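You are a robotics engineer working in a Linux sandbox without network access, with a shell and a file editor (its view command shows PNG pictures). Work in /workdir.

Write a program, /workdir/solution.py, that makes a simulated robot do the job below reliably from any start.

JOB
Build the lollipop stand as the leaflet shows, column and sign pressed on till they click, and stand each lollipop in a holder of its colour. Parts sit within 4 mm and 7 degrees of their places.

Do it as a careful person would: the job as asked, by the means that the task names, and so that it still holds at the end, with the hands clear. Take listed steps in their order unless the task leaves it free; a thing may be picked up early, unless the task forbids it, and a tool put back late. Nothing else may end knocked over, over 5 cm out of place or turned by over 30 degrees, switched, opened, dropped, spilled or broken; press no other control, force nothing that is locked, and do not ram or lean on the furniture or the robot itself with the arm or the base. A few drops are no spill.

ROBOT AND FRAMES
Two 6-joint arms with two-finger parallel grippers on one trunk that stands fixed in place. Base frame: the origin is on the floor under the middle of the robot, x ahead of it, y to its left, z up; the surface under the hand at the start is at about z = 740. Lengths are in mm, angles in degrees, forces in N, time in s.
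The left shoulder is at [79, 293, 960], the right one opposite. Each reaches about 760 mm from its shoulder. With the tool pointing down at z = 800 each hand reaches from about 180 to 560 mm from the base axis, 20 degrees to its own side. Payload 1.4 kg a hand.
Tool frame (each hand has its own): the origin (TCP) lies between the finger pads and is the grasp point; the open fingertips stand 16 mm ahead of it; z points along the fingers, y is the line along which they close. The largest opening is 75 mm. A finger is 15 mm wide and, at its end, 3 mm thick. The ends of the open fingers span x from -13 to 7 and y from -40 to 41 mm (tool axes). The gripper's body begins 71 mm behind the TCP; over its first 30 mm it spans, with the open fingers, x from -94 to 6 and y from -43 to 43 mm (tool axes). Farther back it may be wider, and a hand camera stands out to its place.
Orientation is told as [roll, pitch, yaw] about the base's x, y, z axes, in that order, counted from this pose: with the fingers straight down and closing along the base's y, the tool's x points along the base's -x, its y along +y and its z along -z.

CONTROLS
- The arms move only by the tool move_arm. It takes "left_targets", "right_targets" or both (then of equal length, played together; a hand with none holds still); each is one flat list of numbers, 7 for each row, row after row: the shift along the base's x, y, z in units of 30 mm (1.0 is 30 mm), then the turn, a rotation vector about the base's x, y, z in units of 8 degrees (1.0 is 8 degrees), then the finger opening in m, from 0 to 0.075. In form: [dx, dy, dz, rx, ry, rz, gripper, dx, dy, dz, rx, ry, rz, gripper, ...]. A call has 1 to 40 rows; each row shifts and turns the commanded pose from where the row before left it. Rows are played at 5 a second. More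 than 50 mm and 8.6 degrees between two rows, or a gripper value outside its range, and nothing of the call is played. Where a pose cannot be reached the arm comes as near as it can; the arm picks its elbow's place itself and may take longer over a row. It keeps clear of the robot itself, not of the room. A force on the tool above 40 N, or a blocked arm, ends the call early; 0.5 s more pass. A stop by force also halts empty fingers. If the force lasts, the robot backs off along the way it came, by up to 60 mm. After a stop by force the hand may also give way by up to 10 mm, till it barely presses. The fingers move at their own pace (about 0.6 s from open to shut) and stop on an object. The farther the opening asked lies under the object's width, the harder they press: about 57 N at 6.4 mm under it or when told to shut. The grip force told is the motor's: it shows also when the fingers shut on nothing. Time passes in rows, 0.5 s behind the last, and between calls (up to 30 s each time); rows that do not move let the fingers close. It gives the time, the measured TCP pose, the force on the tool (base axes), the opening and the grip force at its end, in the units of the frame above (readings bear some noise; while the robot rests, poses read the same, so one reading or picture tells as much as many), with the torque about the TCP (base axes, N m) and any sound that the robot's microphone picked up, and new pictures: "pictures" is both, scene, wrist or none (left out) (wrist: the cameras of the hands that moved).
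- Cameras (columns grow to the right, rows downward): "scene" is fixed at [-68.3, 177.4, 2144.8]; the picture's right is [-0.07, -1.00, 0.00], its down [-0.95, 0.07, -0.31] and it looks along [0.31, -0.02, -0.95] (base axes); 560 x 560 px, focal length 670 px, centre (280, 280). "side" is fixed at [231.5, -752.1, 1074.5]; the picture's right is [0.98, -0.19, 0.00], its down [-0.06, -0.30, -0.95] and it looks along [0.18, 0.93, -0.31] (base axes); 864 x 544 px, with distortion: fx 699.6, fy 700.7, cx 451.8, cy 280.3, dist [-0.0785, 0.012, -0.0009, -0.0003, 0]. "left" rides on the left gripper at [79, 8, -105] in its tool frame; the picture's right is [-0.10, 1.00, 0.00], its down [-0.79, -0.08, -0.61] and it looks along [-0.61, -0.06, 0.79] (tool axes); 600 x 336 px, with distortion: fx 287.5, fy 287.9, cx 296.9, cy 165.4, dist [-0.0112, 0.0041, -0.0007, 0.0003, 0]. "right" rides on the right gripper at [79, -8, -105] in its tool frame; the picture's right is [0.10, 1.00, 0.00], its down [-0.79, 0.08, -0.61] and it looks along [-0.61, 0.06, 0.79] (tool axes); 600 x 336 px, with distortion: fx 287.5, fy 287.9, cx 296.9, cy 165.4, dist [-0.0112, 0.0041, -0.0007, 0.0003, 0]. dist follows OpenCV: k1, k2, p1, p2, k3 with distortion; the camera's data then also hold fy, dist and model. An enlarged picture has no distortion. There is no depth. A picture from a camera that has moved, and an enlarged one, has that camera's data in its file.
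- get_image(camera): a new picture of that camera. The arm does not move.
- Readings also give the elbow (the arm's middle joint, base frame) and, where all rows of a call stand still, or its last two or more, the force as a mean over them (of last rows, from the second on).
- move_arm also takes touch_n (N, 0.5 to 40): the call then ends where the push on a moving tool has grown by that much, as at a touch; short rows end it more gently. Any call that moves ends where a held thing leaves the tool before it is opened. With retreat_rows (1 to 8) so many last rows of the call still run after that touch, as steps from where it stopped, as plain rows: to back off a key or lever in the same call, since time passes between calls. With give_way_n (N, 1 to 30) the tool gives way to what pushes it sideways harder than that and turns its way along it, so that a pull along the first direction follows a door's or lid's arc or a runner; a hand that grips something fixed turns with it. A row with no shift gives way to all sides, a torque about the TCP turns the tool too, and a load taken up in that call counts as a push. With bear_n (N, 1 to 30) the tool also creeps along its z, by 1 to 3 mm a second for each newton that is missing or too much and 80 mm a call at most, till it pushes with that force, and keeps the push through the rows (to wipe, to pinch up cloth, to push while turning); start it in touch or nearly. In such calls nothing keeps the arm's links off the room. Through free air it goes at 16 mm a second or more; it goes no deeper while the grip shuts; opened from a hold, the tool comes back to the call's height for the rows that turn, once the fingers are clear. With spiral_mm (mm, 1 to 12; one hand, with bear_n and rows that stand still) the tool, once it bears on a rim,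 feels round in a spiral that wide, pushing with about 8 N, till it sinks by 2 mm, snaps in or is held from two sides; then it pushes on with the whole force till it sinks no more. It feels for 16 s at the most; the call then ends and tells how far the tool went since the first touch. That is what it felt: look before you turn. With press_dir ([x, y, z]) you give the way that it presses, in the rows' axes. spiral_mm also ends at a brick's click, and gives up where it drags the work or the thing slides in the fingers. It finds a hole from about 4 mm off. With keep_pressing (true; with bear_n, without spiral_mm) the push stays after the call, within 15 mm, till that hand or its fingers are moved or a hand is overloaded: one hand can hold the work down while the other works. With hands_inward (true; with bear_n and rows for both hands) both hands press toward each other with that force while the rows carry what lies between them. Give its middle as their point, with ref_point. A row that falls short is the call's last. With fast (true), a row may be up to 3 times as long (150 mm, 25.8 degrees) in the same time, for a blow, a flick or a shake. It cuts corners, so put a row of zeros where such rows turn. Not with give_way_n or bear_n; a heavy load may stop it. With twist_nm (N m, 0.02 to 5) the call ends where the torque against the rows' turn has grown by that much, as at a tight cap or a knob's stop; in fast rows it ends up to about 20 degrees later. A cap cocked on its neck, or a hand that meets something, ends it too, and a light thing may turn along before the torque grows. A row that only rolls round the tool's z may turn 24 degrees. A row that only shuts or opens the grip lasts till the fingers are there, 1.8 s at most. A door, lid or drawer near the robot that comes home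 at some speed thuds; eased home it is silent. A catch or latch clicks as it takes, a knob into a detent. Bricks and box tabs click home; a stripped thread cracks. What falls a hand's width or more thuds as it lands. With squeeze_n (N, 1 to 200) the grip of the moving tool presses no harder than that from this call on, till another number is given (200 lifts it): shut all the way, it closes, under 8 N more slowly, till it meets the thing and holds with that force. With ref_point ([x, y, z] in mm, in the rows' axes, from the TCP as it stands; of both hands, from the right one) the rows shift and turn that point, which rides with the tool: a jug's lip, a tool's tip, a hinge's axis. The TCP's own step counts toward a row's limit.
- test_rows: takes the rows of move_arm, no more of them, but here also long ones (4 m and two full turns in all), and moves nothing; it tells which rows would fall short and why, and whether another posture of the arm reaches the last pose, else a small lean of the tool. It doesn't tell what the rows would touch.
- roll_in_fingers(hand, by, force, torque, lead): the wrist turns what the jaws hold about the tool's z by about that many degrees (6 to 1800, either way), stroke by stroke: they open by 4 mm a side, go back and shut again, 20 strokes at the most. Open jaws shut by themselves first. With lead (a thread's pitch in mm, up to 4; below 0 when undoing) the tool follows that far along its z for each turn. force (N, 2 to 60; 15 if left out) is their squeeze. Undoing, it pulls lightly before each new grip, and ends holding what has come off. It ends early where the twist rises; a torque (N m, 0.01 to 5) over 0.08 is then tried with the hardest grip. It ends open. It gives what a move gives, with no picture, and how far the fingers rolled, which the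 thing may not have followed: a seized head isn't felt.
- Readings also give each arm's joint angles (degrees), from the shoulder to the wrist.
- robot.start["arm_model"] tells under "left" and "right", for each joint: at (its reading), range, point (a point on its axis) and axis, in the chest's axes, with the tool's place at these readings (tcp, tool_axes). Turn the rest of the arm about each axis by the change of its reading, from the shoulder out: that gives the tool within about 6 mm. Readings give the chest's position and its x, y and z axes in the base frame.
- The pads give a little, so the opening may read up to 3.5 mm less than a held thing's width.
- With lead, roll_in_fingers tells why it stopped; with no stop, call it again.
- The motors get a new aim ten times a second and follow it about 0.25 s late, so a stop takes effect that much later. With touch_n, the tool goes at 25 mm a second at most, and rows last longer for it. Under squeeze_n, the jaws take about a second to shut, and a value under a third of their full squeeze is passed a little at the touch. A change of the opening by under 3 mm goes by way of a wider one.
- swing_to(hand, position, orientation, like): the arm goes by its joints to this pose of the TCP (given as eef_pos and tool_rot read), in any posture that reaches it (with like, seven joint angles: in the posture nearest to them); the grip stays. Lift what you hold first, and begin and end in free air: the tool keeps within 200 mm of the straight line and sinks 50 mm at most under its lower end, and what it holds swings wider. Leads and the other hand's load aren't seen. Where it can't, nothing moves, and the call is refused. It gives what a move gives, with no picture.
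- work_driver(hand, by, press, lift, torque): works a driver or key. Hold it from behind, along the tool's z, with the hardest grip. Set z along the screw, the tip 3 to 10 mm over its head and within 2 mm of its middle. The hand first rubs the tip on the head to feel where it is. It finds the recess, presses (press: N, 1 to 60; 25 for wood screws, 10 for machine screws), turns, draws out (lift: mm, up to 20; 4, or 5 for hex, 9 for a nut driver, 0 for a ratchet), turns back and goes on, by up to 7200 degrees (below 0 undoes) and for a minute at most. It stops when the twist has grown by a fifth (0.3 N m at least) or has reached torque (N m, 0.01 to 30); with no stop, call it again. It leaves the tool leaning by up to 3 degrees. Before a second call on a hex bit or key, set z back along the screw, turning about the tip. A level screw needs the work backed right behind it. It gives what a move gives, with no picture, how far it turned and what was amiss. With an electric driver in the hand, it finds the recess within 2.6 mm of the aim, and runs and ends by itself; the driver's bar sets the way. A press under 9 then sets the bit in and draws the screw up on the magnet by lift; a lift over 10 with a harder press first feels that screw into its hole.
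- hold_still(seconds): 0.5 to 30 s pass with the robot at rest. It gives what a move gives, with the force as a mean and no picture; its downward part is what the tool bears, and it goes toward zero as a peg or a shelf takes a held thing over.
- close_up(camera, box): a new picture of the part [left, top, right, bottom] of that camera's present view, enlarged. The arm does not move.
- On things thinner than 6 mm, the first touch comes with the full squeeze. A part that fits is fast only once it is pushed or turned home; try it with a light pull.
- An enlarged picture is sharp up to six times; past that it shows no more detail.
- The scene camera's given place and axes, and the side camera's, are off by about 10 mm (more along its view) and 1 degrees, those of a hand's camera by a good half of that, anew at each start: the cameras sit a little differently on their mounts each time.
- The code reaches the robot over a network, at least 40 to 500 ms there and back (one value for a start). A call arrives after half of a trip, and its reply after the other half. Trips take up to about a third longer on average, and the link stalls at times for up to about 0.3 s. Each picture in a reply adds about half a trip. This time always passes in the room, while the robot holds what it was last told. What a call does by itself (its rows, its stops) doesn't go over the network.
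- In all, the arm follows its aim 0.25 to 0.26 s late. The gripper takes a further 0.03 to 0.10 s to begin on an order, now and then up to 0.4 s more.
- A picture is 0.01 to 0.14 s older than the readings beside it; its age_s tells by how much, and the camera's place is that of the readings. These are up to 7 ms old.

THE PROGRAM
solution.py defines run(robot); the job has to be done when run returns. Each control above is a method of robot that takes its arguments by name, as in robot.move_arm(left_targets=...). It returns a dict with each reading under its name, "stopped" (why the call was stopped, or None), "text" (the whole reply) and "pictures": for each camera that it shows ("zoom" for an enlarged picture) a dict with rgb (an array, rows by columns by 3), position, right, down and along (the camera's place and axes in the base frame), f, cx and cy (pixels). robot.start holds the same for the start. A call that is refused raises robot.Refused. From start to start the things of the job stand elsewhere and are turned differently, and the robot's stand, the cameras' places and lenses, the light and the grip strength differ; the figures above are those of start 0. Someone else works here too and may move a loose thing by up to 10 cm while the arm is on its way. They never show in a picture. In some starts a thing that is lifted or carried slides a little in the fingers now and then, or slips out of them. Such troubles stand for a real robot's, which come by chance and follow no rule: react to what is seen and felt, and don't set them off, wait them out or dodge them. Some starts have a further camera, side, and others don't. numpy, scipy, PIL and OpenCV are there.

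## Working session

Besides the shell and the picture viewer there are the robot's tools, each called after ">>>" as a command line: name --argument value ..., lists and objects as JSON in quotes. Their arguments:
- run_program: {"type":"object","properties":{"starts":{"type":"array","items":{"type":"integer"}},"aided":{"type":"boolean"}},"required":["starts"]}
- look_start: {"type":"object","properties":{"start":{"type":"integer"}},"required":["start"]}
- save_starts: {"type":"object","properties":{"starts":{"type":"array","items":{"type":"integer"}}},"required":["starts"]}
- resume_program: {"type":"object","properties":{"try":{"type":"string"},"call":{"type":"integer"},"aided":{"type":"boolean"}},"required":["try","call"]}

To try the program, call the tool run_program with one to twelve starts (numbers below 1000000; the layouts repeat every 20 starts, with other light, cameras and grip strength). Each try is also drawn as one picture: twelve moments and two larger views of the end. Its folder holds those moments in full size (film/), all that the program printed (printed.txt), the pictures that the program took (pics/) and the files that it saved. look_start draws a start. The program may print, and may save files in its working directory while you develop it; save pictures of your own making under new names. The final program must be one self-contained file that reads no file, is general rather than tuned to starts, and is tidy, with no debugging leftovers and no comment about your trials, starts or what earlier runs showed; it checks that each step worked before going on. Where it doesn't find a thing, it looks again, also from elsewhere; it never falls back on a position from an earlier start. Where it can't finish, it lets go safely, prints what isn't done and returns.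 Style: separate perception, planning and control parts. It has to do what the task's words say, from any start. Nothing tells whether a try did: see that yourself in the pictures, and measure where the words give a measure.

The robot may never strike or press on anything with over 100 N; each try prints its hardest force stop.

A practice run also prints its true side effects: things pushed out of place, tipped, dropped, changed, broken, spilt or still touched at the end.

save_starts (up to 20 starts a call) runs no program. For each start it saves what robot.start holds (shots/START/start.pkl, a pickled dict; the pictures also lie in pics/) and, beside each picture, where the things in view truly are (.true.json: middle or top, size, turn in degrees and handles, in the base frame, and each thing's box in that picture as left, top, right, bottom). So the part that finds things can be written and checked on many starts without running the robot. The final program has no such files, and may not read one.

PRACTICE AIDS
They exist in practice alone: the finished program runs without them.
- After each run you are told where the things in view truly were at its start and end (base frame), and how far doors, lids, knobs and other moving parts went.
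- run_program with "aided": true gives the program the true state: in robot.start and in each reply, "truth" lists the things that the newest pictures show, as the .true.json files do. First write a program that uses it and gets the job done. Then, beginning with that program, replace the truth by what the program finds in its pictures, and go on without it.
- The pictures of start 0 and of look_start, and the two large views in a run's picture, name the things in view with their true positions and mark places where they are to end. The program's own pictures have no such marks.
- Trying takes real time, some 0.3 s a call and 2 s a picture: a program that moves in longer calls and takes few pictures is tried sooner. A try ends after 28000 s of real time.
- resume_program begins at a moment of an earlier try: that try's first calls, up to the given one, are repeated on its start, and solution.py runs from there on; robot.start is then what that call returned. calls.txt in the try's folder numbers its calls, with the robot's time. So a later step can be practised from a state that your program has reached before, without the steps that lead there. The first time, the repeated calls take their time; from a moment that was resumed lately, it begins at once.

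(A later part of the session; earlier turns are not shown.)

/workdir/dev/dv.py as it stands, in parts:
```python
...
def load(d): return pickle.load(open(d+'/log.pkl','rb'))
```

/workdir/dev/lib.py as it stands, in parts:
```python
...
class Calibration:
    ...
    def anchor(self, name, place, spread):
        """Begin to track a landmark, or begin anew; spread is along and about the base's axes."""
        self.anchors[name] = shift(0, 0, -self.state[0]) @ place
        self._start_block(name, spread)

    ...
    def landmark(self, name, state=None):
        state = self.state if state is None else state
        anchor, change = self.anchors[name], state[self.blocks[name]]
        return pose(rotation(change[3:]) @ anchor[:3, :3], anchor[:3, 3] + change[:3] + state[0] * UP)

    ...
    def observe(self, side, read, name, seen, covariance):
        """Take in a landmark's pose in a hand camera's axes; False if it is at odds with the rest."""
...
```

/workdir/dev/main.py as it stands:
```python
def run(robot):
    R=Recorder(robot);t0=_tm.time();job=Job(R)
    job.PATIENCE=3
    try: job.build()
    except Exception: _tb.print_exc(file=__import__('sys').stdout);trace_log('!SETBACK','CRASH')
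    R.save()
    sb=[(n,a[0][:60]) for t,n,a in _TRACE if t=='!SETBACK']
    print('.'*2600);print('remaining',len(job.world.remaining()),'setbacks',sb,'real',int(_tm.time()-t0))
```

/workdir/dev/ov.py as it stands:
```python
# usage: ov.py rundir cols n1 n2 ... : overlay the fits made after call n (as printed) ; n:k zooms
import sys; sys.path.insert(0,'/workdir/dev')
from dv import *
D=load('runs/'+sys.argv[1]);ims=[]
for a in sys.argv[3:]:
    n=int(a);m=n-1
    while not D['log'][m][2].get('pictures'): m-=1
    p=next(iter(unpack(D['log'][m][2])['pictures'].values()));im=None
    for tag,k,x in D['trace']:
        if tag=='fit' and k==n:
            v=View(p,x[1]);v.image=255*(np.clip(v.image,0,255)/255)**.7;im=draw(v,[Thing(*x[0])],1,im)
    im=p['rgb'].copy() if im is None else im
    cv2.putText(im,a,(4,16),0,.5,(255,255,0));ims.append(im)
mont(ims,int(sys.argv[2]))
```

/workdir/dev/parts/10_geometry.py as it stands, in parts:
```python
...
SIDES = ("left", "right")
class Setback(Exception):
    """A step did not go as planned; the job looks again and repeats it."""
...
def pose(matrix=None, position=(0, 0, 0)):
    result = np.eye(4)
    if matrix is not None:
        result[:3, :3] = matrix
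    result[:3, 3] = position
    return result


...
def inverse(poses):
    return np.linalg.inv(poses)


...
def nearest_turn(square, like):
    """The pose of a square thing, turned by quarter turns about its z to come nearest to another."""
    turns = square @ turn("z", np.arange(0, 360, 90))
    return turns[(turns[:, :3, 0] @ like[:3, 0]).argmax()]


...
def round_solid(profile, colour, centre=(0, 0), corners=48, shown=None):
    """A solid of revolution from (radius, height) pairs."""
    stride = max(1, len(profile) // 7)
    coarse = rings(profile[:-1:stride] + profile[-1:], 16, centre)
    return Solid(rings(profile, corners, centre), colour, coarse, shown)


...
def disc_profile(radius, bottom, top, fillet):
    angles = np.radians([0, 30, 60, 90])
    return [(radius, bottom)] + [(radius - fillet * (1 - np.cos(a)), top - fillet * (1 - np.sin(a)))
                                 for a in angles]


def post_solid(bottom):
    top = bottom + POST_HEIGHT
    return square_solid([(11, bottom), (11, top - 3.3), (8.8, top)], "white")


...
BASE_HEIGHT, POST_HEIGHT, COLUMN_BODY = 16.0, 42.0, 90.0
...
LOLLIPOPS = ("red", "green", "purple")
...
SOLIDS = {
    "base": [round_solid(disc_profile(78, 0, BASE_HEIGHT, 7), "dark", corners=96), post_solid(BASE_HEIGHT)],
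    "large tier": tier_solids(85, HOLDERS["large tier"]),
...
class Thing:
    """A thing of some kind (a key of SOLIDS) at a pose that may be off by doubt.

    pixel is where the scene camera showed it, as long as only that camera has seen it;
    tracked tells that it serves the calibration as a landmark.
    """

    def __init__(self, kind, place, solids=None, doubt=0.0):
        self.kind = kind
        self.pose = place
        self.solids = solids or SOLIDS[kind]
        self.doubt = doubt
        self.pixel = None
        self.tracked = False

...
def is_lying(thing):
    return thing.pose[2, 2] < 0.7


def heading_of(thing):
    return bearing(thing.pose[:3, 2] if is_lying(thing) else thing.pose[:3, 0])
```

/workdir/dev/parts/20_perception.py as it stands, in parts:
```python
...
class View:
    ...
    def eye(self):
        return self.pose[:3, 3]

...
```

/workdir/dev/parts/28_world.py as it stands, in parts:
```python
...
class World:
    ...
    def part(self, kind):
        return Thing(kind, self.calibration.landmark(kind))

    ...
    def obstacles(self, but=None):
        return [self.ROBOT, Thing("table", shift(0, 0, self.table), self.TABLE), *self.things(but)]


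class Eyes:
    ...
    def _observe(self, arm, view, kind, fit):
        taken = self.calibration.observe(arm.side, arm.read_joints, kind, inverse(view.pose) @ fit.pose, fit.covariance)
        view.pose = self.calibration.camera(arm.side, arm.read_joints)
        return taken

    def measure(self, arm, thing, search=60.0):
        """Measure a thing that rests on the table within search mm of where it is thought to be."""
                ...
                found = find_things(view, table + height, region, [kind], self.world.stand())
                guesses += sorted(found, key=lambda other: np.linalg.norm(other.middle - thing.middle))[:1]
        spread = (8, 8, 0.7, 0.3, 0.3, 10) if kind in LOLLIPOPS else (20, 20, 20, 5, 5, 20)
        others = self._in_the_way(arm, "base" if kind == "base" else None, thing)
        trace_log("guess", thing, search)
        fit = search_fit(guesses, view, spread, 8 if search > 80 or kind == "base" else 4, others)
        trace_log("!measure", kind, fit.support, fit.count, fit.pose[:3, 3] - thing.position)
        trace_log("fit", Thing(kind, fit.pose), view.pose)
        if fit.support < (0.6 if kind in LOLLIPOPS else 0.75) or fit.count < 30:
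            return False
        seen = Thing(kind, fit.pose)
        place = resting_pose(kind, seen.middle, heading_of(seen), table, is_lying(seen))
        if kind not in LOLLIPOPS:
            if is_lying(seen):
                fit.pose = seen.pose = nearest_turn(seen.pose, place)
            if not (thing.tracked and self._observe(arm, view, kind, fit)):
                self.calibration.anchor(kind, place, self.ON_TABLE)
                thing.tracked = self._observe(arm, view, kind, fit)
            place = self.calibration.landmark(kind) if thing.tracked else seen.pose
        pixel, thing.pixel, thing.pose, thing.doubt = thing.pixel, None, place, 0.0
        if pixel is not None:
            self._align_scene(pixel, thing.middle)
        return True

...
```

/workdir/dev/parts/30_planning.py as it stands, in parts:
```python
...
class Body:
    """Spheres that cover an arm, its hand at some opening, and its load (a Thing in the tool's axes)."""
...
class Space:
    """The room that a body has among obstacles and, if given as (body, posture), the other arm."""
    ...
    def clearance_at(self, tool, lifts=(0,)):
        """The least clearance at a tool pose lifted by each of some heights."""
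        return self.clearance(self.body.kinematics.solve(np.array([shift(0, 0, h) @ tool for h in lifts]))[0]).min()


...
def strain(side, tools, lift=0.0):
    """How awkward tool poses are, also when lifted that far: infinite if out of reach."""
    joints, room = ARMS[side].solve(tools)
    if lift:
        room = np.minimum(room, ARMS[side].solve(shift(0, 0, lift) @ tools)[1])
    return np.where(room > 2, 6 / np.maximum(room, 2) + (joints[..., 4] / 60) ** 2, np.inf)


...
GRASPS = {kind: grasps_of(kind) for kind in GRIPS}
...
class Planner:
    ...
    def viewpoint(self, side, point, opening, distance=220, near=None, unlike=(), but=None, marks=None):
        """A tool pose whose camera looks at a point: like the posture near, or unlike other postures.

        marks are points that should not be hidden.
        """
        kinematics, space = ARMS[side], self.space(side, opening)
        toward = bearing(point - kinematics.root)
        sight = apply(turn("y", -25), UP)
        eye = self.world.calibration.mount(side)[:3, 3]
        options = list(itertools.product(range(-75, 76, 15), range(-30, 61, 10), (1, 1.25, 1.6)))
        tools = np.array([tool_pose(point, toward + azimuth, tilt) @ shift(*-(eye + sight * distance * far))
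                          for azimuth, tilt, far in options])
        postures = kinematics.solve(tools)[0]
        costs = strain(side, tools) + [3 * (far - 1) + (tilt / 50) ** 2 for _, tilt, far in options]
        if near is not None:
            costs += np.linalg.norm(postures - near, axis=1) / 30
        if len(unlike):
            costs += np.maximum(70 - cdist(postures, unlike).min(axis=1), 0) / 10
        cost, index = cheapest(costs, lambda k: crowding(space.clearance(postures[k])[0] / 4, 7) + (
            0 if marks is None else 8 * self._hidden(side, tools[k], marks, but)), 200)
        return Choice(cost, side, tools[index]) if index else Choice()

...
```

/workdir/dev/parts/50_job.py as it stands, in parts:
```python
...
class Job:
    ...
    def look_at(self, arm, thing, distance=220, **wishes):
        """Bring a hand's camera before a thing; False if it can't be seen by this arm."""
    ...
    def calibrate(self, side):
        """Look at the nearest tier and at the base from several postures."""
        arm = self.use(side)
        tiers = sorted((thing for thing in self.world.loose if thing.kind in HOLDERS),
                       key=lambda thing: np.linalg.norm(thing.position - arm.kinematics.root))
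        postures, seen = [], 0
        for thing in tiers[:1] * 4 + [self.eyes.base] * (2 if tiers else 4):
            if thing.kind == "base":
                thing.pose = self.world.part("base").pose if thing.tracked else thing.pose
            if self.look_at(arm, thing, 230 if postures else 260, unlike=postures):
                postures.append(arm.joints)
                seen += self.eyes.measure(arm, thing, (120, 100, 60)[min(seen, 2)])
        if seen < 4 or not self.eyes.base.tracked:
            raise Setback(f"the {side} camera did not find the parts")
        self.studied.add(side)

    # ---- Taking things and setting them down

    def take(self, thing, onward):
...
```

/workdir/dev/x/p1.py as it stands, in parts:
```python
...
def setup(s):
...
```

```bash
cd /workdir && python - <<'E'
f='dev/parts/10_geometry.py';s=open(f).read()
s=s.replace('''    "base": [round_solid(disc_profile(78, 0, BASE_HEIGHT, 7), "dark", corners=96), post_solid(BASE_HEIGHT)],''','''    "base": [round_solid([(78, 0), (78, 10), (77.1, 11.4), (75, 12), (20, BASE_HEIGHT)], "dark", corners=96,
                         shown=lambda points, eye: points[:, 2] > 1),
             post_solid(BASE_HEIGHT)],''')
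s=s.replace("        self.tracked = False","        self.sightings = 0").replace("tracked tells that it serves the calibration as a landmark.","sightings counts the hand cameras' views that agree on it as a landmark of the calibration.")
open(f,'w').write(s)
f='dev/parts/28_world.py';s=open(f).read()
s=s.replace('''            if not (thing.tracked and self._observe(arm, view, kind, fit)):
                self.calibration.anchor(kind, place, self.ON_TABLE)
                thing.tracked = self._observe(arm, view, kind, fit)
            place = self.calibration.landmark(kind) if thing.tracked else seen.pose
''','''            if thing.sightings and self._observe(arm, view, kind, fit):
                thing.sightings += 1
            else:
                self.calibration.anchor(kind, place, self.ON_TABLE)
                thing.sightings = int(self._observe(arm, view, kind, fit))
            place = self.calibration.landmark(kind) if thing.sightings else seen.pose
''')
s=s.replace('''        taken = self.calibration.observe(arm.side, arm.read_joints, kind, inverse(view.pose) @ fit.pose, fit.covariance)
''','''        seen = nearest_turn(fit.pose, self.calibration.landmark(kind))
        axes = np.kron(np.eye(2), seen[:3, :3].T @ fit.pose[:3, :3])
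        taken = self.calibration.observe(arm.side, arm.read_joints, kind, inverse(view.pose) @ seen,
                                         axes @ fit.covariance @ axes.T)
''')
s=s.replace('''            if is_lying(seen):
                fit.pose = seen.pose = nearest_turn(seen.pose, place)
''','')
s=s.replace("(0.6 if kind in LOLLIPOPS else 0.75)","(0.6 if kind in LOLLIPOPS else 0.85 if kind == \"base\" else 0.75)")
open(f,'w').write(s)
f='dev/parts/30_planning.py';s=open(f).read()
s=s.replace("[3 * (far - 1) + (tilt / 50) ** 2 for _, tilt, far in options]","[3 * (far - 1) + (max(tilt, 0) / 22) ** 2 for _, tilt, far in options]")
open(f,'w').write(s)
f='dev/parts/50_job.py';s=open(f).read()
a=s.index('        postures, seen = [], 0');b=s.index('        self.studied.add(side)')
s=s[:a]+'''        postures, seen = [], 0
        for thing, wanted in [*((tier, 4) for tier in tiers[:1]), (self.eyes.base, 2 if tiers else 4)]:
            agreeing = 0
            for _ in range(wanted + 3):
                if thing.kind == "base" and thing.sightings:
                    thing.pose = self.world.part("base").pose
                if agreeing < wanted and self.look_at(arm, thing, 230 if seen else 260, unlike=postures):
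                    postures.append(arm.joints)
                    if self.eyes.measure(arm, thing, (120, 100, 60)[min(seen, 2)]):
                        seen, agreeing = seen + 1, min(agreeing + 1, thing.sightings)
            if agreeing < 2:
                raise Setback(f"the {side} camera did not find the {thing.kind}")
'''+s[b:]
open(f,'w').write(s)
E
dev/build.sh dev/main.py; cat > /tmp/c.py <<'E'
import sys; sys.path.insert(0,'/workdir/dev/x')
from p1 import *
for s in (9,14):
    cal,w,P=setup(s);th=next(t for t in w.loose if t.kind=='small tier');print(s,th.position,heading_of(th),w.part('base').position,w.leaflet.position)
    w.loose=[t for t in w.loose if t.kind in('small tier','purple','sign')]
    for side in SIDES:
        g,c,_=GRASPS[th.kind];tools=th.pose@g;st=strain(side,tools,40)
        for k in np.flatnonzero(np.isfinite(st)):
            gaps={o.kind:Space(Body(side,52),[o]).clearance_at(tools[k],(0,15,30)).round(0) for o in w.obstacles()}
            m=min(gaps,key=gaps.get);print(side,(k//15*90,k%15*5-20),round(st[k],1),m,gaps[m],end='; ')
        print()
E
python /tmp/c.py
```

```text
9 [231. 134. 740.] -5.0 [530. 170. 740.] [740. 170. 740.]
left (np.int64(0), np.int64(-20)) 0.2 robot -15.0; left (np.int64(0), np.int64(-15)) 0.2 robot -22.0; left (np.int64(0), np.int64(-10)) 0.1 robot -28.0; left (np.int64(0), np.int64(-5)) 0.1 robot -34.0; left (np.int64(0), np.int64(0)) 0.1 robot -42.0; left (np.int64(0), np.int64(5)) 0.2 robot -50.0; left (np.int64(0), np.int64(10)) 0.2 robot -58.0; left (np.int64(0), np.int64(15)) 0.2 robot -53.0; left (np.int64(0), np.int64(20)) 0.3 robot -57.0; left (np.int64(0), np.int64(25)) 0.4 robot -59.0; left (np.int64(0), np.int64(30)) 0.5 robot -50.0; left (np.int64(0), np.int64(35)) 0.6 robot -47.0; left (np.int64(0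), np.int64(40)) 0.8 robot -48.0; left (np.int64(0), np.int64(45)) 1.1 robot -49.0; left (np.int64(0), np.int64(50)) 1.4 robot -55.0; left (np.int64(90), np.int64(-20)) 0.6 small tier -3.0; left (np.int64(90), np.int64(-15)) 0.7 small tier -3.0; left (np.int64(90), np.int64(-10)) 1.2 small tier -2.0; left (np.int64(270), np.int64(-20)) 0.2 robot -12.0; left (np.int64(270), np.int64(-15)) 0.2 robot -11.0; left (np.int64(270), np.int64(-10)) 0.1 robot -11.0; left (np.int64(270), np.int64(-5)) 0.1 robot -10.0; left (np.int64(270), np.int64(0)) 0.2 robot -10.0; left (np.int64(270), np.int64(5)) 0.2 robot -9.0; left (np.int64(270), np.int64(10)) 0.2 robot -9.0; left (np.int64(270), np.int64(15)) 0.2 robot -8.0; left (np.int64(270), np.int64(20)) 0.3 robot -7.0; left (np.int64(270), np.int64(25)) 0.4 robot -6.0; left (np.int64(270), np.int64(30)) 0.5 robot -5.0; left (np.int64(270), np.int64(35)) 0.6 robot -5.0; left (np.int64(270), np.int64(40)) 0.7 robot -4.0; left (np.int64(270), np.int64(45)) 0.9 robot -3.0; left (np.int64(270), np.int64(50)) 1.0 robot -2.0; 
right (np.int64(0), np.int64(-20)) 1.0 robot -16.0; right (np.int64(0), np.int64(-15)) 0.6 robot -22.0; right (np.int64(0), np.int64(-10)) 0.4 robot -28.0; right (np.int64(0), np.int64(-5)) 0.3 robot -34.0; right (np.int64(0), np.int64(0)) 0.3 robot -42.0; right (np.int64(0), np.int64(5)) 0.2 robot -50.0; right (np.int64(0), np.int64(10)) 0.2 robot -58.0; right (np.int64(0), np.int64(15)) 0.2 robot -53.0; right (np.int64(0), np.int64(20)) 0.3 robot -57.0; right (np.int64(0), np.int64(25)) 0.3 robot -59.0; right (np.int64(0), np.int64(30)) 0.4 robot -50.0; right (np.int64(0), np.int64(35)) 0.5 robot -47.0; right (np.int64(0), np.int64(40)) 0.6 robot -48.0; right (np.int64(0), np.int64(45)) 0.7 robot -49.0; right (np.int64(0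), np.int64(50)) 0.9 robot -55.0; right (np.int64(90), np.int64(0)) 0.7 robot -2.0; right (np.int64(90), np.int64(5)) 0.3 robot -3.0; right (np.int64(90), np.int64(10)) 0.2 robot -4.0; right (np.int64(90), np.int64(15)) 0.2 robot -4.0; right (np.int64(90), np.int64(20)) 0.1 robot -5.0; right (np.int64(90), np.int64(25)) 0.1 robot -5.0; right (np.int64(90), np.int64(30)) 0.1 robot -6.0; right (np.int64(90), np.int64(35)) 0.1 robot -6.0; right (np.int64(90), np.int64(40)) 0.1 robot -7.0; right (np.int64(90), np.int64(45)) 0.2 robot -8.0; right (np.int64(90), np.int64(50)) 0.2 robot -9.0; right (np.int64(180), np.int64(-20)) 0.4 robot -70.0; right (np.int64(180), np.int64(-15)) 0.3 robot -62.0; right (np.int64(180), np.int64(-10)) 0.3 robot -54.0; right (np.int64(180), np.int64(-5)) 0.3 robot -54.0; right (np.int64(180), np.int64(0)) 0.4 robot -51.0; right (np.int64(180), np.int64(5)) 0.4 robot -49.0; right (np.int64(180), np.int64(10)) 0.5 robot -41.0; right (np.int64(180), np.int64(15)) 0.6 robot -32.0; right (np.int64(180), np.int64(20)) 0.8 robot -24.0; right (np.int64(180), np.int64(25)) 1.2 robot -17.0; right (np.int64(180), np.int64(30)) 2.3 robot -10.0; 
14 [584. -90. 740.] 17.000000000000004 [480.  70. 740.] [710.7   95.57 740.  ]
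left (np.int64(270), np.int64(50)) 1.6 base -4.0; 
right (np.int64(0), np.int64(20)) 2.4 sign -33.0; right (np.int64(0), np.int64(25)) 0.4 sign -33.0; right (np.int64(0), np.int64(30)) 0.2 sign -30.0; right (np.int64(0), np.int64(35)) 0.2 sign -27.0; right (np.int64(0), np.int64(40)) 0.1 sign -24.0; right (np.int64(0), np.int64(45)) 0.1 sign -14.0; right (np.int64(0), np.int64(50)) 0.1 sign -14.0; 
```

>>> run_program --starts '[0]' --aided true

```text
start 0: the program ran to its end; ended at 295 s after 168 calls; force stops 0; side effects: w pop column is still touched; picture: runs/011_start0/film.png
truly, at the start (base frame, mm): large stand tier middle [467.0, 355.0, 752.0], turned -90.0 degrees; small stand tier middle [464.0, -91.0, 752.0], turned 174.0 degrees; cherry lollipop middle [341.0, -138.0, 748.0], turned -92.0 degrees; apple lollipop middle [266.0, 191.0, 748.0], turned -76.0 degrees; cherry lollipop middle [316.0, 525.0, 748.0], turned -82.0 degrees; apple lollipop middle [268.0, 605.0, 748.0], turned -78.0 degrees; cherry lollipop middle [272.0, 70.0, 748.0], turned -118.0 degrees; apple lollipop middle [274.0, 471.0, 748.0], turned -91.0 degrees; cherry lollipop middle [312.0, -197.0, 748.0], turned -91.0 degrees; apple lollipop middle [350.0, -271.0, 748.0], turned -74.0 degrees; grape lollipop middle [304.0, -73.0, 748.0], turned -87.0 degrees; grape lollipop middle [291.0, 338.0, 748.0], turned -56.0 degrees; grape lollipop middle [335.0, -20.0, 748.0], turned -87.0 degrees; grape lollipop middle [263.0, 417.0, 748.0], turned -81.0 degrees; stand column middle [429.0, 482.0, 806.0], turned 46.0 degrees; stand sign middle [588.0, -174.0, 802.0], turned 106.0 degrees
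truly, at the end (base frame, mm): large stand tier middle [435.0, 170.0, 768.0], turned -90.0 degrees; small stand tier middle [464.0, -91.0, 752.0], turned 174.0 degrees; cherry lollipop middle [341.0, -138.0, 748.0], turned -92.0 degrees; apple lollipop middle [266.0, 191.0, 748.0], turned -76.0 degrees; cherry lollipop middle [316.0, 525.0, 748.0], turned -82.0 degrees; apple lollipop middle [268.0, 605.0, 748.0], turned -78.0 degrees; cherry lollipop middle [272.0, 70.0, 748.0], turned -118.0 degrees; apple lollipop middle [274.0, 471.0, 748.0], turned -91.0 degrees; cherry lollipop middle [312.0, -197.0, 748.0], turned -91.0 degrees; apple lollipop middle [350.0, -271.0, 748.0], turned -74.0 degrees; grape lollipop middle [304.0, -73.0, 748.0], turned -87.0 degrees; grape lollipop middle [291.0, 338.0, 748.0], turned -56.0 degrees; grape lollipop middle [335.0, -20.0, 748.0], turned -87.0 degrees; grape lollipop middle [263.0, 417.0, 748.0], turned -81.0 degrees; stand column middle [431.0, 172.0, 865.0], turned -1.0 degrees; stand sign middle [588.0, -174.0, 802.0], turned 106.0 degrees
........................................................................................................................................................................................................................................................................................................................................................................................................................................................................................................................................................................................................................................................................................................................................................................................................................................................................................................................................................................................................................................................................................................................................................................................................................................................................................................................................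..........................................................................................................................................................................................................................................................................................................................................................................................................................................................................................................................................................................................................................................................................................................................................................................................................................................................................................................................................................................................................................................................................................................
remaining 15 setbacks [(90, 'the column does not go home'), (129, 'the column does not go home'), (168, 'the column does not go home')] real 324
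```

```bash
cd /workdir && cut -c1-170 runs/011_start0/printed.txt | sed -n '9,100p'
```

```text
17 measure base 0.99 178 [ 9.07 23.14  0.55]
17 observe left base 1.45 [ 0.02 -0.08  1.04 -0.35 -0.11 -0.  ]
19 measure base 1.0 215 [-1.04  0.62  2.61]
19 observe left base 7.22 [-1.05  0.6   2.61 -0.25  0.64  0.67]
22 measure small tier 0.97 212 [-12.83  -7.66  -4.07]
22 observe right small tier 0.19 [-0.15  0.21 -4.95  1.13  0.84 -0.01]
24 measure small tier 0.94 233 [-0.87  4.03  0.67]
24 observe right small tier 0.97 [ 3.87  1.49  0.68 -0.41  0.21  0.25]
26 measure small tier 0.96 273 [-1.09 -0.69  0.67]
26 observe right small tier 1.76 [-0.84  0.97  0.65  0.46  0.68 -0.27]
28 measure small tier 0.92 266 [ 1.67 -0.17 -0.89]
28 observe right small tier 2.05 [ 0.03 -1.7  -0.88  0.81 -0.1  -0.01]
30 measure base 0.99 184 [9.83 1.38 1.98]
30 observe right base 1.95 [9.88 1.15 2.   0.3  0.03 0.98]
32 measure base 0.98 167 [-0.12  1.    2.53]
32 observe right base 4.01 [-0.12  1.    2.53  0.42 -0.11 -1.15]
32 ==== next large tier [461.9  355.21 739.5 ] None {'left': 0.0, 'right': 0.0}
36 measure large tier 0.98 391 [1.45 5.3  0.11]
36 observe left large tier 1.43 [ 0.01 -1.03 -0.51  0.05  0.07 -0.13]
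38 measure large tier 0.98 470 [-0.61  1.32 -0.18]
38 observe left large tier 2.37 [-0.58  1.33 -0.18  0.13  0.12  0.33]
42 settle [1.45 2.44 0.69]
43 closed 33.7 [ 4.64 -0.17 25.01  1.  ]
45 held 0.97 492 [-0.31 -0.65  0.81  0.02  0.06 -0.08]
47 held 0.97 490 [ 0.03  0.01 -0.03  0.02  0.01  0.01]
49 held 0.97 489 [-0.    0.    0.01 -0.   -0.01 -0.  ]
52 settle [4.77 3.36 2.03 0.81]
53 engage [ 0.18  0.61 -1.81]
54 lowered [0.24 0.67 0.61] False
59 stand large tier 0.98 473
59 observe left large tier 0.77 [ 0.33 -1.27  0.51 -0.24  0.1  -0.25]
59 seated ['large tier'] [ 0.17 -0.92  0.21 -0.16  0.11 -0.2 ]
61 ==== next column [424.45 481.47 740.  ] None {'left': 0.0, 'right': 0.0}
64 measure column 0.96 143 [-2.26  6.91 -0.51]
64 observe left column 2.04 [-0.39  0.52 -0.78  0.48  0.36 -0.  ]
66 measure column 1.0 228 [-1.81  1.73 -0.53]
66 observe left column 3.53 [ 0.06  2.5  -0.54  0.37  0.19  0.59]
69 settle [1.5  0.72]
70 closed 33.2 [16.49 -0.43 79.88  1.  ]
72 held 0.97 162 [ 0.11 -0.07  1.04  0.29 -0.04  0.81]
74 held 0.91 149 [-0.13 -0.04 -0.04 -0.03  0.06  0.07]
74 stand large tier 0.96 155
74 observe left large tier 0.88 [ 1.15  0.55  0.01 -0.02 -0.11  0.16]
76 held 0.94 153 [ 0.02 -0.03 -0.08 -0.    0.01  0.02]
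76 stand large tier 0.99 182
76 observe left large tier 1.22 [ 0.82  1.12  0.06  0.02 -0.16  0.15]
80 settle [2.51 2.07 1.2  1.65 0.72]
81 engage [ 0.46  0.42 -0.87]
82 lowered [-0.04 -1.38  0.72] False
83 pressed 4 [-0.15 -1.12  0.72] False [5.2, -1.0, 5.2]
84 pressed 8 [-0.54 -1.29 -0.08] False [-1.8, 0.5, 6.0]
85 pressed 13 [-0.99 -0.89 -0.69] False [5.2, -2.4, 12.9]
86 pressed 19 [-1.53 -0.69 -1.59] False [2.1, -1.6, 17.0]
87 pressed 26 [-4.53  0.45 -3.88] False [3.5, -0.3, 26.1]
88 pressed 33 [-7.28  1.74 -8.67] False [4.7, -1.7, 30.6]
90 SETBACK the column does not go home
91 held 0.91 150 [-0.8  -0.13  0.03 -0.07  0.61 -0.15]
101 ==== next column [380.23 297.56 740.9 ] None {'left': 0.0, 'right': 0.0}
104 measure column 0.95 140 [-2.33  2.13 -0.49]
104 observe left column 0.55 [-0.14 -0.22 -0.49 -0.21  0.13  0.  ]
106 measure column 0.97 221 [-0.44 -0.23 -0.29]
106 observe left column 2.18 [-0.44 -0.23 -0.3  -0.03  0.46  0.27]
109 settle [1.44 0.77]
110 closed 33.1 [15.33 -0.   79.12  1.  ]
112 held 0.92 151 [-0.57 -0.46  0.47  0.04  0.16  0.78]
114 held 0.95 152 [-0.14  0.03 -0.11  0.03  0.14 -0.  ]
114 stand large tier 0.99 174
114 observe left large tier 0.35 [ 0.36 -0.44 -0.02  0.05 -0.12 -0.09]
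116 held 0.96 155 [-0.14 -0.02 -0.04  0.01  0.09  0.06]
116 stand large tier 0.99 183
116 observe left large tier 0.49 [-0.34 -0.57 -0.23  0.04 -0.08 -0.08]
119 settle [3.22 3.18 2.62 0.9 ]
120 engage [ 0.64  1.29 -1.52]
121 lowered [ 0.32 -0.07  1.67] False
122 pressed 4 [0.73 0.69 0.87] False [4.9, -1.7, 3.5]
123 pressed 8 [0.29 0.93 0.47] False [5.0, -2.7, 7.7]
124 pressed 13 [-0.25  1.31 -0.44] False [1.3, -0.6, 12.2]
125 pressed 19 [-0.88  0.74 -1.34] False [4.6, -1.9, 18.7]
126 pressed 26 [-4.35  1.63 -4.05] False [0.7, 0.3, 22.8]
127 pressed 33 [-6.83  2.75 -8.45] False [3.5, -1.1, 31.6]
129 SETBACK the column does not go home
130 held 0.95 154 [-0.6   0.01  0.09 -0.01  0.44  0.04]
140 ==== next column [378.06 298.28 741.25] None {'left': 0.0, 'right': 0.0}
143 measure column 0.96 141 [-0.81  1.11 -0.19]
143 observe left column 0.08 [-0.08 -0.08 -0.19 -0.08  0.07  0.  ]
145 measure column 0.93 213 [-0.44  0.09  0.22]
145 observe left column 2.39 [-0.44  0.09  0.22 -0.07  0.37  0.13]
147 settle [1.37]
148 closed 33.1 [15.87  0.38 80.28  1.  ]
150 held 0.93 157 [-0.7  -0.2   0.32  0.22  0.06  0.19]
152 held 0.94 156 [-0.23 -0.01 -0.03 -0.01  0.1   0.13]
152 stand large tier 0.99 174
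```

```bash
cd /workdir && python - <<'E'
import sys; sys.path.insert(0,'dev')
from dv import *
D=load('runs/011_start0')
for n in (81,82,85,88,89,90): 
    name,kw,r=D['log'][n-1];print(n,name,len(kw.get('left_targets',[]))//7,{k:v for k,v in r.items() if k not in('text','pictures','truth') and not k.startswith(('right','chest'))})
print(D['log'][81][2]['text'])
import collections
print(collections.Counter(k for _,_,r in D['log'] for k in r))
for n,(name,kw,r) in enumerate(D['log'],1):
    if any(w in r['text'].lower() for w in('sound','click','heard','thud')): print(n,r['text'][:200])
    if 70<n<93 and 'truth' in r: print(n,[t for t in r['truth'] if 'column' in t['name']] if isinstance(r['truth'],list) else r['truth'])
E
python dev/ov.py 011_start0 2 66 72 76 91
```

```text
81 move_arm 5 {'stopped': None, 'clock': 176.5, 'left_eef_pos': [431.7, 169.0, 869.9], 'left_tool_rot': [-0.8, -15.6, -1.1], 'left_wrist_force': [-0.4, -0.1, 1.0], 'left_torque': [0.04, 0.03, 0.02], 'left_opening': 33.2, 'left_grip_force': 57.2, 'left_joint angles': [19.2, 25.6, 0.0, 97.8, 41.5, 94.0, 17.4], 'left_elbow': [187.2, 254.7, 1199.6], "left joints allow a turn about the tool's z of": [140.0, -100.0]}
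82 move_arm 4 {'stopped': None, 'clock': 178.0, 'left_eef_pos': [431.2, 167.2, 862.5], 'left_tool_rot': [-0.8, -15.6, -1.4], 'left_wrist_force': [4.0, -1.1, 5.5], 'left_torque': [0.12, 0.83, -0.03], 'left_opening': 33.2, 'left_grip_force': 57.0, 'left_joint angles': [19.5, 26.2, 0.0, 98.7, 39.9, 94.0, 17.5], 'left_elbow': [188.7, 250.6, 1198.4], "left joints allow a turn about the tool's z of": [140.0, -100.0], 'heard': 'snap'}
85 move_arm 1 {'stopped': None, 'clock': 180.6, 'left_eef_pos': [430.4, 167.7, 861.1], 'left_tool_rot': [-0.8, -15.5, -1.4], 'left_wrist_force': [5.2, -2.4, 12.9], 'left_torque': [0.21, 0.64, 0.09], 'left_opening': 33.2, 'left_grip_force': 57.2, 'left_joint angles': [19.4, 26.2, 0.0, 99.0, 39.7, 94.0, 17.4], 'left_elbow': [190.8, 256.1, 1197.3], "left joints allow a turn about the tool's z of": [140.0, -100.0]}
88 move_arm 1 {'stopped': None, 'clock': 183.2, 'left_eef_pos': [425.8, 169.7, 853.1], 'left_tool_rot': [-0.3, -14.3, -1.5], 'left_wrist_force': [4.7, -1.7, 30.6], 'left_torque': [0.24, 0.45, 0.01], 'left_opening': 33.2, 'left_grip_force': 57.7, 'left_joint angles': [19.4, 27.0, 0.0, 99.7, 39.6, 94.1, 17.4], 'left_elbow': [192.7, 253.3, 1194.4], "left joints allow a turn about the tool's z of": [140.0, -100.0]}
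89 move_arm 5 {'stopped': None, 'clock': 184.9, 'left_eef_pos': [431.4, 168.2, 862.6], 'left_tool_rot': [-0.9, -16.0, -1.2], 'left_wrist_force': [5.2, -1.9, 4.9], 'left_torque': [0.23, 0.33, 0.06], 'left_opening': 33.2, 'left_grip_force': 57.0, 'left_joint angles': [19.3, 25.8, 0.0, 99.3, 39.3, 94.0, 17.5], 'left_elbow': [187.7, 254.9, 1199.0], "left joints allow a turn about the tool's z of": [140.0, -100.0]}
90 move_arm 6 {'stopped': None, 'clock': 186.7, 'left_eef_pos': [428.4, 170.3, 882.9], 'left_tool_rot': [-0.7, -15.5, -1.1], 'left_wrist_force': [-0.3, 0.2, -2.8], 'left_torque': [-0.02, -0.04, -0.02], 'left_opening': 33.2, 'left_grip_force': 57.3, 'left_joint angles': [19.2, 24.2, 0.0, 96.7, 44.2, 94.1, 17.5], 'left_elbow': [179.6, 260.0, 1198.9], "left joints allow a turn about the tool's z of": [140.0, -100.0], 'heard': 'pop'}
clock: 178.0
left_eef_pos: [431.2, 167.2, 862.5]
left_tool_rot: [-0.8, -15.6, -1.4]
left_wrist_force: [4.0, -1.1, 5.5]
left_torque: [0.12, 0.83, -0.03]
left_opening: 33.2
left_grip_force: 57.0
left_joint angles: [19.5, 26.2, 0.0, 98.7, 39.9, 94.0, 17.5]
left_elbow: [188.7, 250.6, 1198.4]
right_eef_pos: [45.2, -479.6, 1014.2]
right_tool_rot: [-0.4, 1.9, -99.2]
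right_wrist_force: [-0.4, -1.5, -0.1]
right_torque: [-0.03, 0.03, -0.04]
right_opening: 74.8
right_grip_force: 0.1
right_joint angles: [-95.4, -8.2, 0.0, 104.8, 85.4, 90.3, 3.7]
right_elbow: [64.0, -282.7, 1218.6]
left joints allow a turn about the tool's z of: [140.0, -100.0]
chest position: [0.2, 0.1, 960.0]
chest axes: [[1.0, 0.0, 0.0], [0.0, 1.0, 0.0], [0.0, 0.0, 1.0]]
heard: snap
Counter({'stopped': 168, 'text': 168, 'truth': 168, 'pictures': 168, 'clock': 117, 'left_eef_pos': 117, 'left_tool_rot': 117, 'left_wrist_force': 117, 'left_torque': 117, 'left_opening': 117, 'left_grip_force': 117, 'left_joint angles': 117, 'left_elbow': 117, 'right_eef_pos': 117, 'right_tool_rot': 117, 'right_wrist_force': 117, 'right_torque': 117, 'right_opening': 117, 'right_grip_force': 117, 'right_joint angles': 117, 'right_elbow': 117, 'chest position': 117, 'chest axes': 117, "left joints allow a turn about the tool's z of": 109, '2.00 times; it has an f, cx and cy of its own': 12, 'left_mean force': 11, 'right_mean force': 11, "right joints allow a turn about the tool's z of": 8, 'heard': 6, 'taken': 4, '1.51 times; it has an f, cx and cy of its own': 4, '1.32 times; it has an f, cx and cy of its own': 4, '1.13 times; it has an f, cx and cy of its own': 4, '1.35 times; it has an f, cx and cy of its own': 3, '1.56 times; it has an f, cx and cy of its own': 2, '1.52 times; it has an f, cx and cy of its own': 2, '1.14 times; it has an f, cx and cy of its own': 2, '1.12 times; it has an f, cx and cy of its own': 2, '1.46 times; it has an f, cx and cy of its own': 2, '1.11 times; it has an f, cx and cy of its own': 2, '1.22 times; it has an f, cx and cy of its own': 1, '1.19 times; it has an f, cx and cy of its own': 1, '1.61 times; it has an f, cx and cy of its own': 1, '1.74 times; it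 has an f, cx and cy of its own': 1, '1.55 times; it has an f, cx and cy of its own': 1, '1.71 times; it has an f, cx and cy of its own': 1, '1.48 times; it has an f, cx and cy of its own': 1, '1.15 times; it has an f, cx and cy of its own': 1})
71 [{'name': 'stand column', 'centre': [427.0, 480.0, 848.0], 'size': [34.0, 34.0, 132.0], 'yaw': 46.0, 'tilt': 1, 'foot_top_z': [782.0, 914.0]}]
72 [{'name': 'stand column', 'centre': [427.0, 480.0, 848.0], 'size': [34.0, 34.0, 132.0], 'yaw': 46.0, 'tilt': 1, 'foot_top_z': [782.0, 914.0]}]
73 [{'name': 'stand column', 'centre': [432.0, 170.0, 888.0], 'size': [34.0, 34.0, 132.0], 'yaw': -1.0, 'tilt': 0, 'foot_top_z': [822.0, 954.0]}]
74 [{'name': 'stand column', 'centre': [432.0, 170.0, 887.0], 'size': [34.0, 34.0, 132.0], 'yaw': -1.0, 'tilt': 0, 'foot_top_z': [821.0, 953.0]}]
75 [{'name': 'stand column', 'centre': [432.0, 171.0, 867.0], 'size': [34.0, 34.0, 132.0], 'yaw': -1.0, 'tilt': 0, 'foot_top_z': [801.0, 933.0]}]
76 [{'name': 'stand column', 'centre': [432.0, 171.0, 867.0], 'size': [34.0, 34.0, 132.0], 'yaw': -1.0, 'tilt': 0, 'foot_top_z': [801.0, 933.0]}]
77 [{'name': 'stand column', 'centre': [433.0, 170.0, 864.0], 'size': [34.0, 34.0, 132.0], 'yaw': -1.0, 'tilt': 0, 'foot_top_z': [798.0, 930.0]}]
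78 [{'name': 'stand column', 'centre': [435.0, 170.0, 864.0], 'size': [34.0, 34.0, 132.0], 'yaw': 0.0, 'tilt': 0, 'foot_top_z': [798.0, 930.0]}]
79 [{'name': 'stand column', 'centre': [433.0, 171.0, 864.0], 'size': [34.0, 34.0, 132.0], 'yaw': -1.0, 'tilt': 1, 'foot_top_z': [798.0, 930.0]}]
80 [{'name': 'stand column', 'centre': [434.0, 171.0, 865.0], 'size': [34.0, 34.0, 132.0], 'yaw': -1.0, 'tilt': 0, 'foot_top_z': [799.0, 931.0]}]
81 [{'name': 'stand column', 'centre': [434.0, 170.0, 853.0], 'size': [34.0, 34.0, 132.0], 'yaw': -1.0, 'tilt': 0, 'foot_top_z': [787.0, 920.0]}]
82 clock: 178.0
left_eef_pos: [431.2, 167.2, 862.5]
left_tool_rot: [-0.8, -15.6, -1.4]
left_wrist_force: [4.0, -1.1, 5.5]
left_torque: [0.12, 0.83, -0.03]
left_opening: 33.2
left_grip_force: 57.0
left_jo
82 [{'name': 'stand column', 'centre': [435.0, 170.0, 846.0], 'size': [34.0, 34.0, 132.0], 'yaw': -1.0, 'tilt': 0, 'foot_top_z': [780.0, 912.0]}]
83 [{'name': 'stand column', 'centre': [435.0, 170.0, 846.0], 'size': [34.0, 34.0, 132.0], 'yaw': -1.0, 'tilt': 0, 'foot_top_z': [780.0, 912.0]}]
84 [{'name': 'stand column', 'centre': [435.0, 170.0, 846.0], 'size': [34.0, 34.0, 132.0], 'yaw': -1.0, 'tilt': 0, 'foot_top_z': [780.0, 912.0]}]
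85 [{'name': 'stand column', 'centre': [435.0, 170.0, 846.0], 'size': [34.0, 34.0, 132.0], 'yaw': -1.0, 'tilt': 0, 'foot_top_z': [780.0, 912.0]}]
86 [{'name': 'stand column', 'centre': [435.0, 170.0, 846.0], 'size': [34.0, 34.0, 132.0], 'yaw': -1.0, 'tilt': 0, 'foot_top_z': [780.0, 912.0]}]
87 [{'name': 'stand column', 'centre': [435.0, 170.0, 846.0], 'size': [34.0, 34.0, 132.0], 'yaw': -1.0, 'tilt': 0, 'foot_top_z': [780.0, 912.0]}]
88 [{'name': 'stand column', 'centre': [435.0, 170.0, 846.0], 'size': [34.0, 34.0, 132.0], 'yaw': -1.0, 'tilt': 0, 'foot_top_z': [780.0, 912.0]}]
89 [{'name': 'stand column', 'centre': [435.0, 170.0, 846.0], 'size': [34.0, 34.0, 132.0], 'yaw': -1.0, 'tilt': 0, 'foot_top_z': [780.0, 912.0]}]
90 clock: 186.7
left_eef_pos: [428.4, 170.3, 882.9]
left_tool_rot: [-0.7, -15.5, -1.1]
left_wrist_force: [-0.3, 0.2, -2.8]
left_torque: [-0.02, -0.04, -0.02]
left_opening: 33.2
left_grip_force: 57.3
left
90 [{'name': 'stand column', 'centre': [431.0, 172.0, 866.0], 'size': [34.0, 34.0, 132.0], 'yaw': -1.0, 'tilt': 1, 'foot_top_z': [800.0, 932.0]}]
91 [{'name': 'stand column', 'centre': [431.0, 172.0, 866.0], 'size': [34.0, 34.0, 132.0], 'yaw': -1.0, 'tilt': 1, 'foot_top_z': [800.0, 932.0]}]
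92 [{'name': 'stand column', 'centre': [383.0, 295.0, 838.0], 'size': [34.0, 34.0, 132.0], 'yaw': -2.0, 'tilt': 0, 'foot_top_z': [772.0, 904.0]}]
122 clock: 232.9
left_eef_pos: [430.6, 168.4, 861.9]
left_tool_rot: [-0.8, -16.0, -1.5]
left_wrist_force: [4.9, -1.7, 3.5]
left_torque: [0.41, 0.76, 0.03]
left_opening: 33.1
left_grip_force: 57.1
left_joi
129 clock: 240.9
left_eef_pos: [428.2, 168.8, 880.9]
left_tool_rot: [-0.6, -15.4, -1.7]
left_wrist_force: [-2.3, 0.6, -3.0]
left_torque: [-0.03, -0.09, -0.03]
left_opening: 33.1
left_grip_force: 57.2
left
160 clock: 285.8
left_eef_pos: [431.1, 167.3, 863.4]
left_tool_rot: [-0.8, -15.8, -1.1]
left_wrist_force: [4.1, -1.4, 5.1]
left_torque: [-0.04, 0.78, -0.04]
left_opening: 33.1
left_grip_force: 57.0
left_j
168 clock: 294.5
left_eef_pos: [428.2, 168.7, 882.3]
left_tool_rot: [-0.6, -15.4, -1.1]
left_wrist_force: [-0.4, 0.9, -2.7]
left_torque: [-0.01, -0.06, 0.01]
left_opening: 33.1
left_grip_force: 57.0
left_
```

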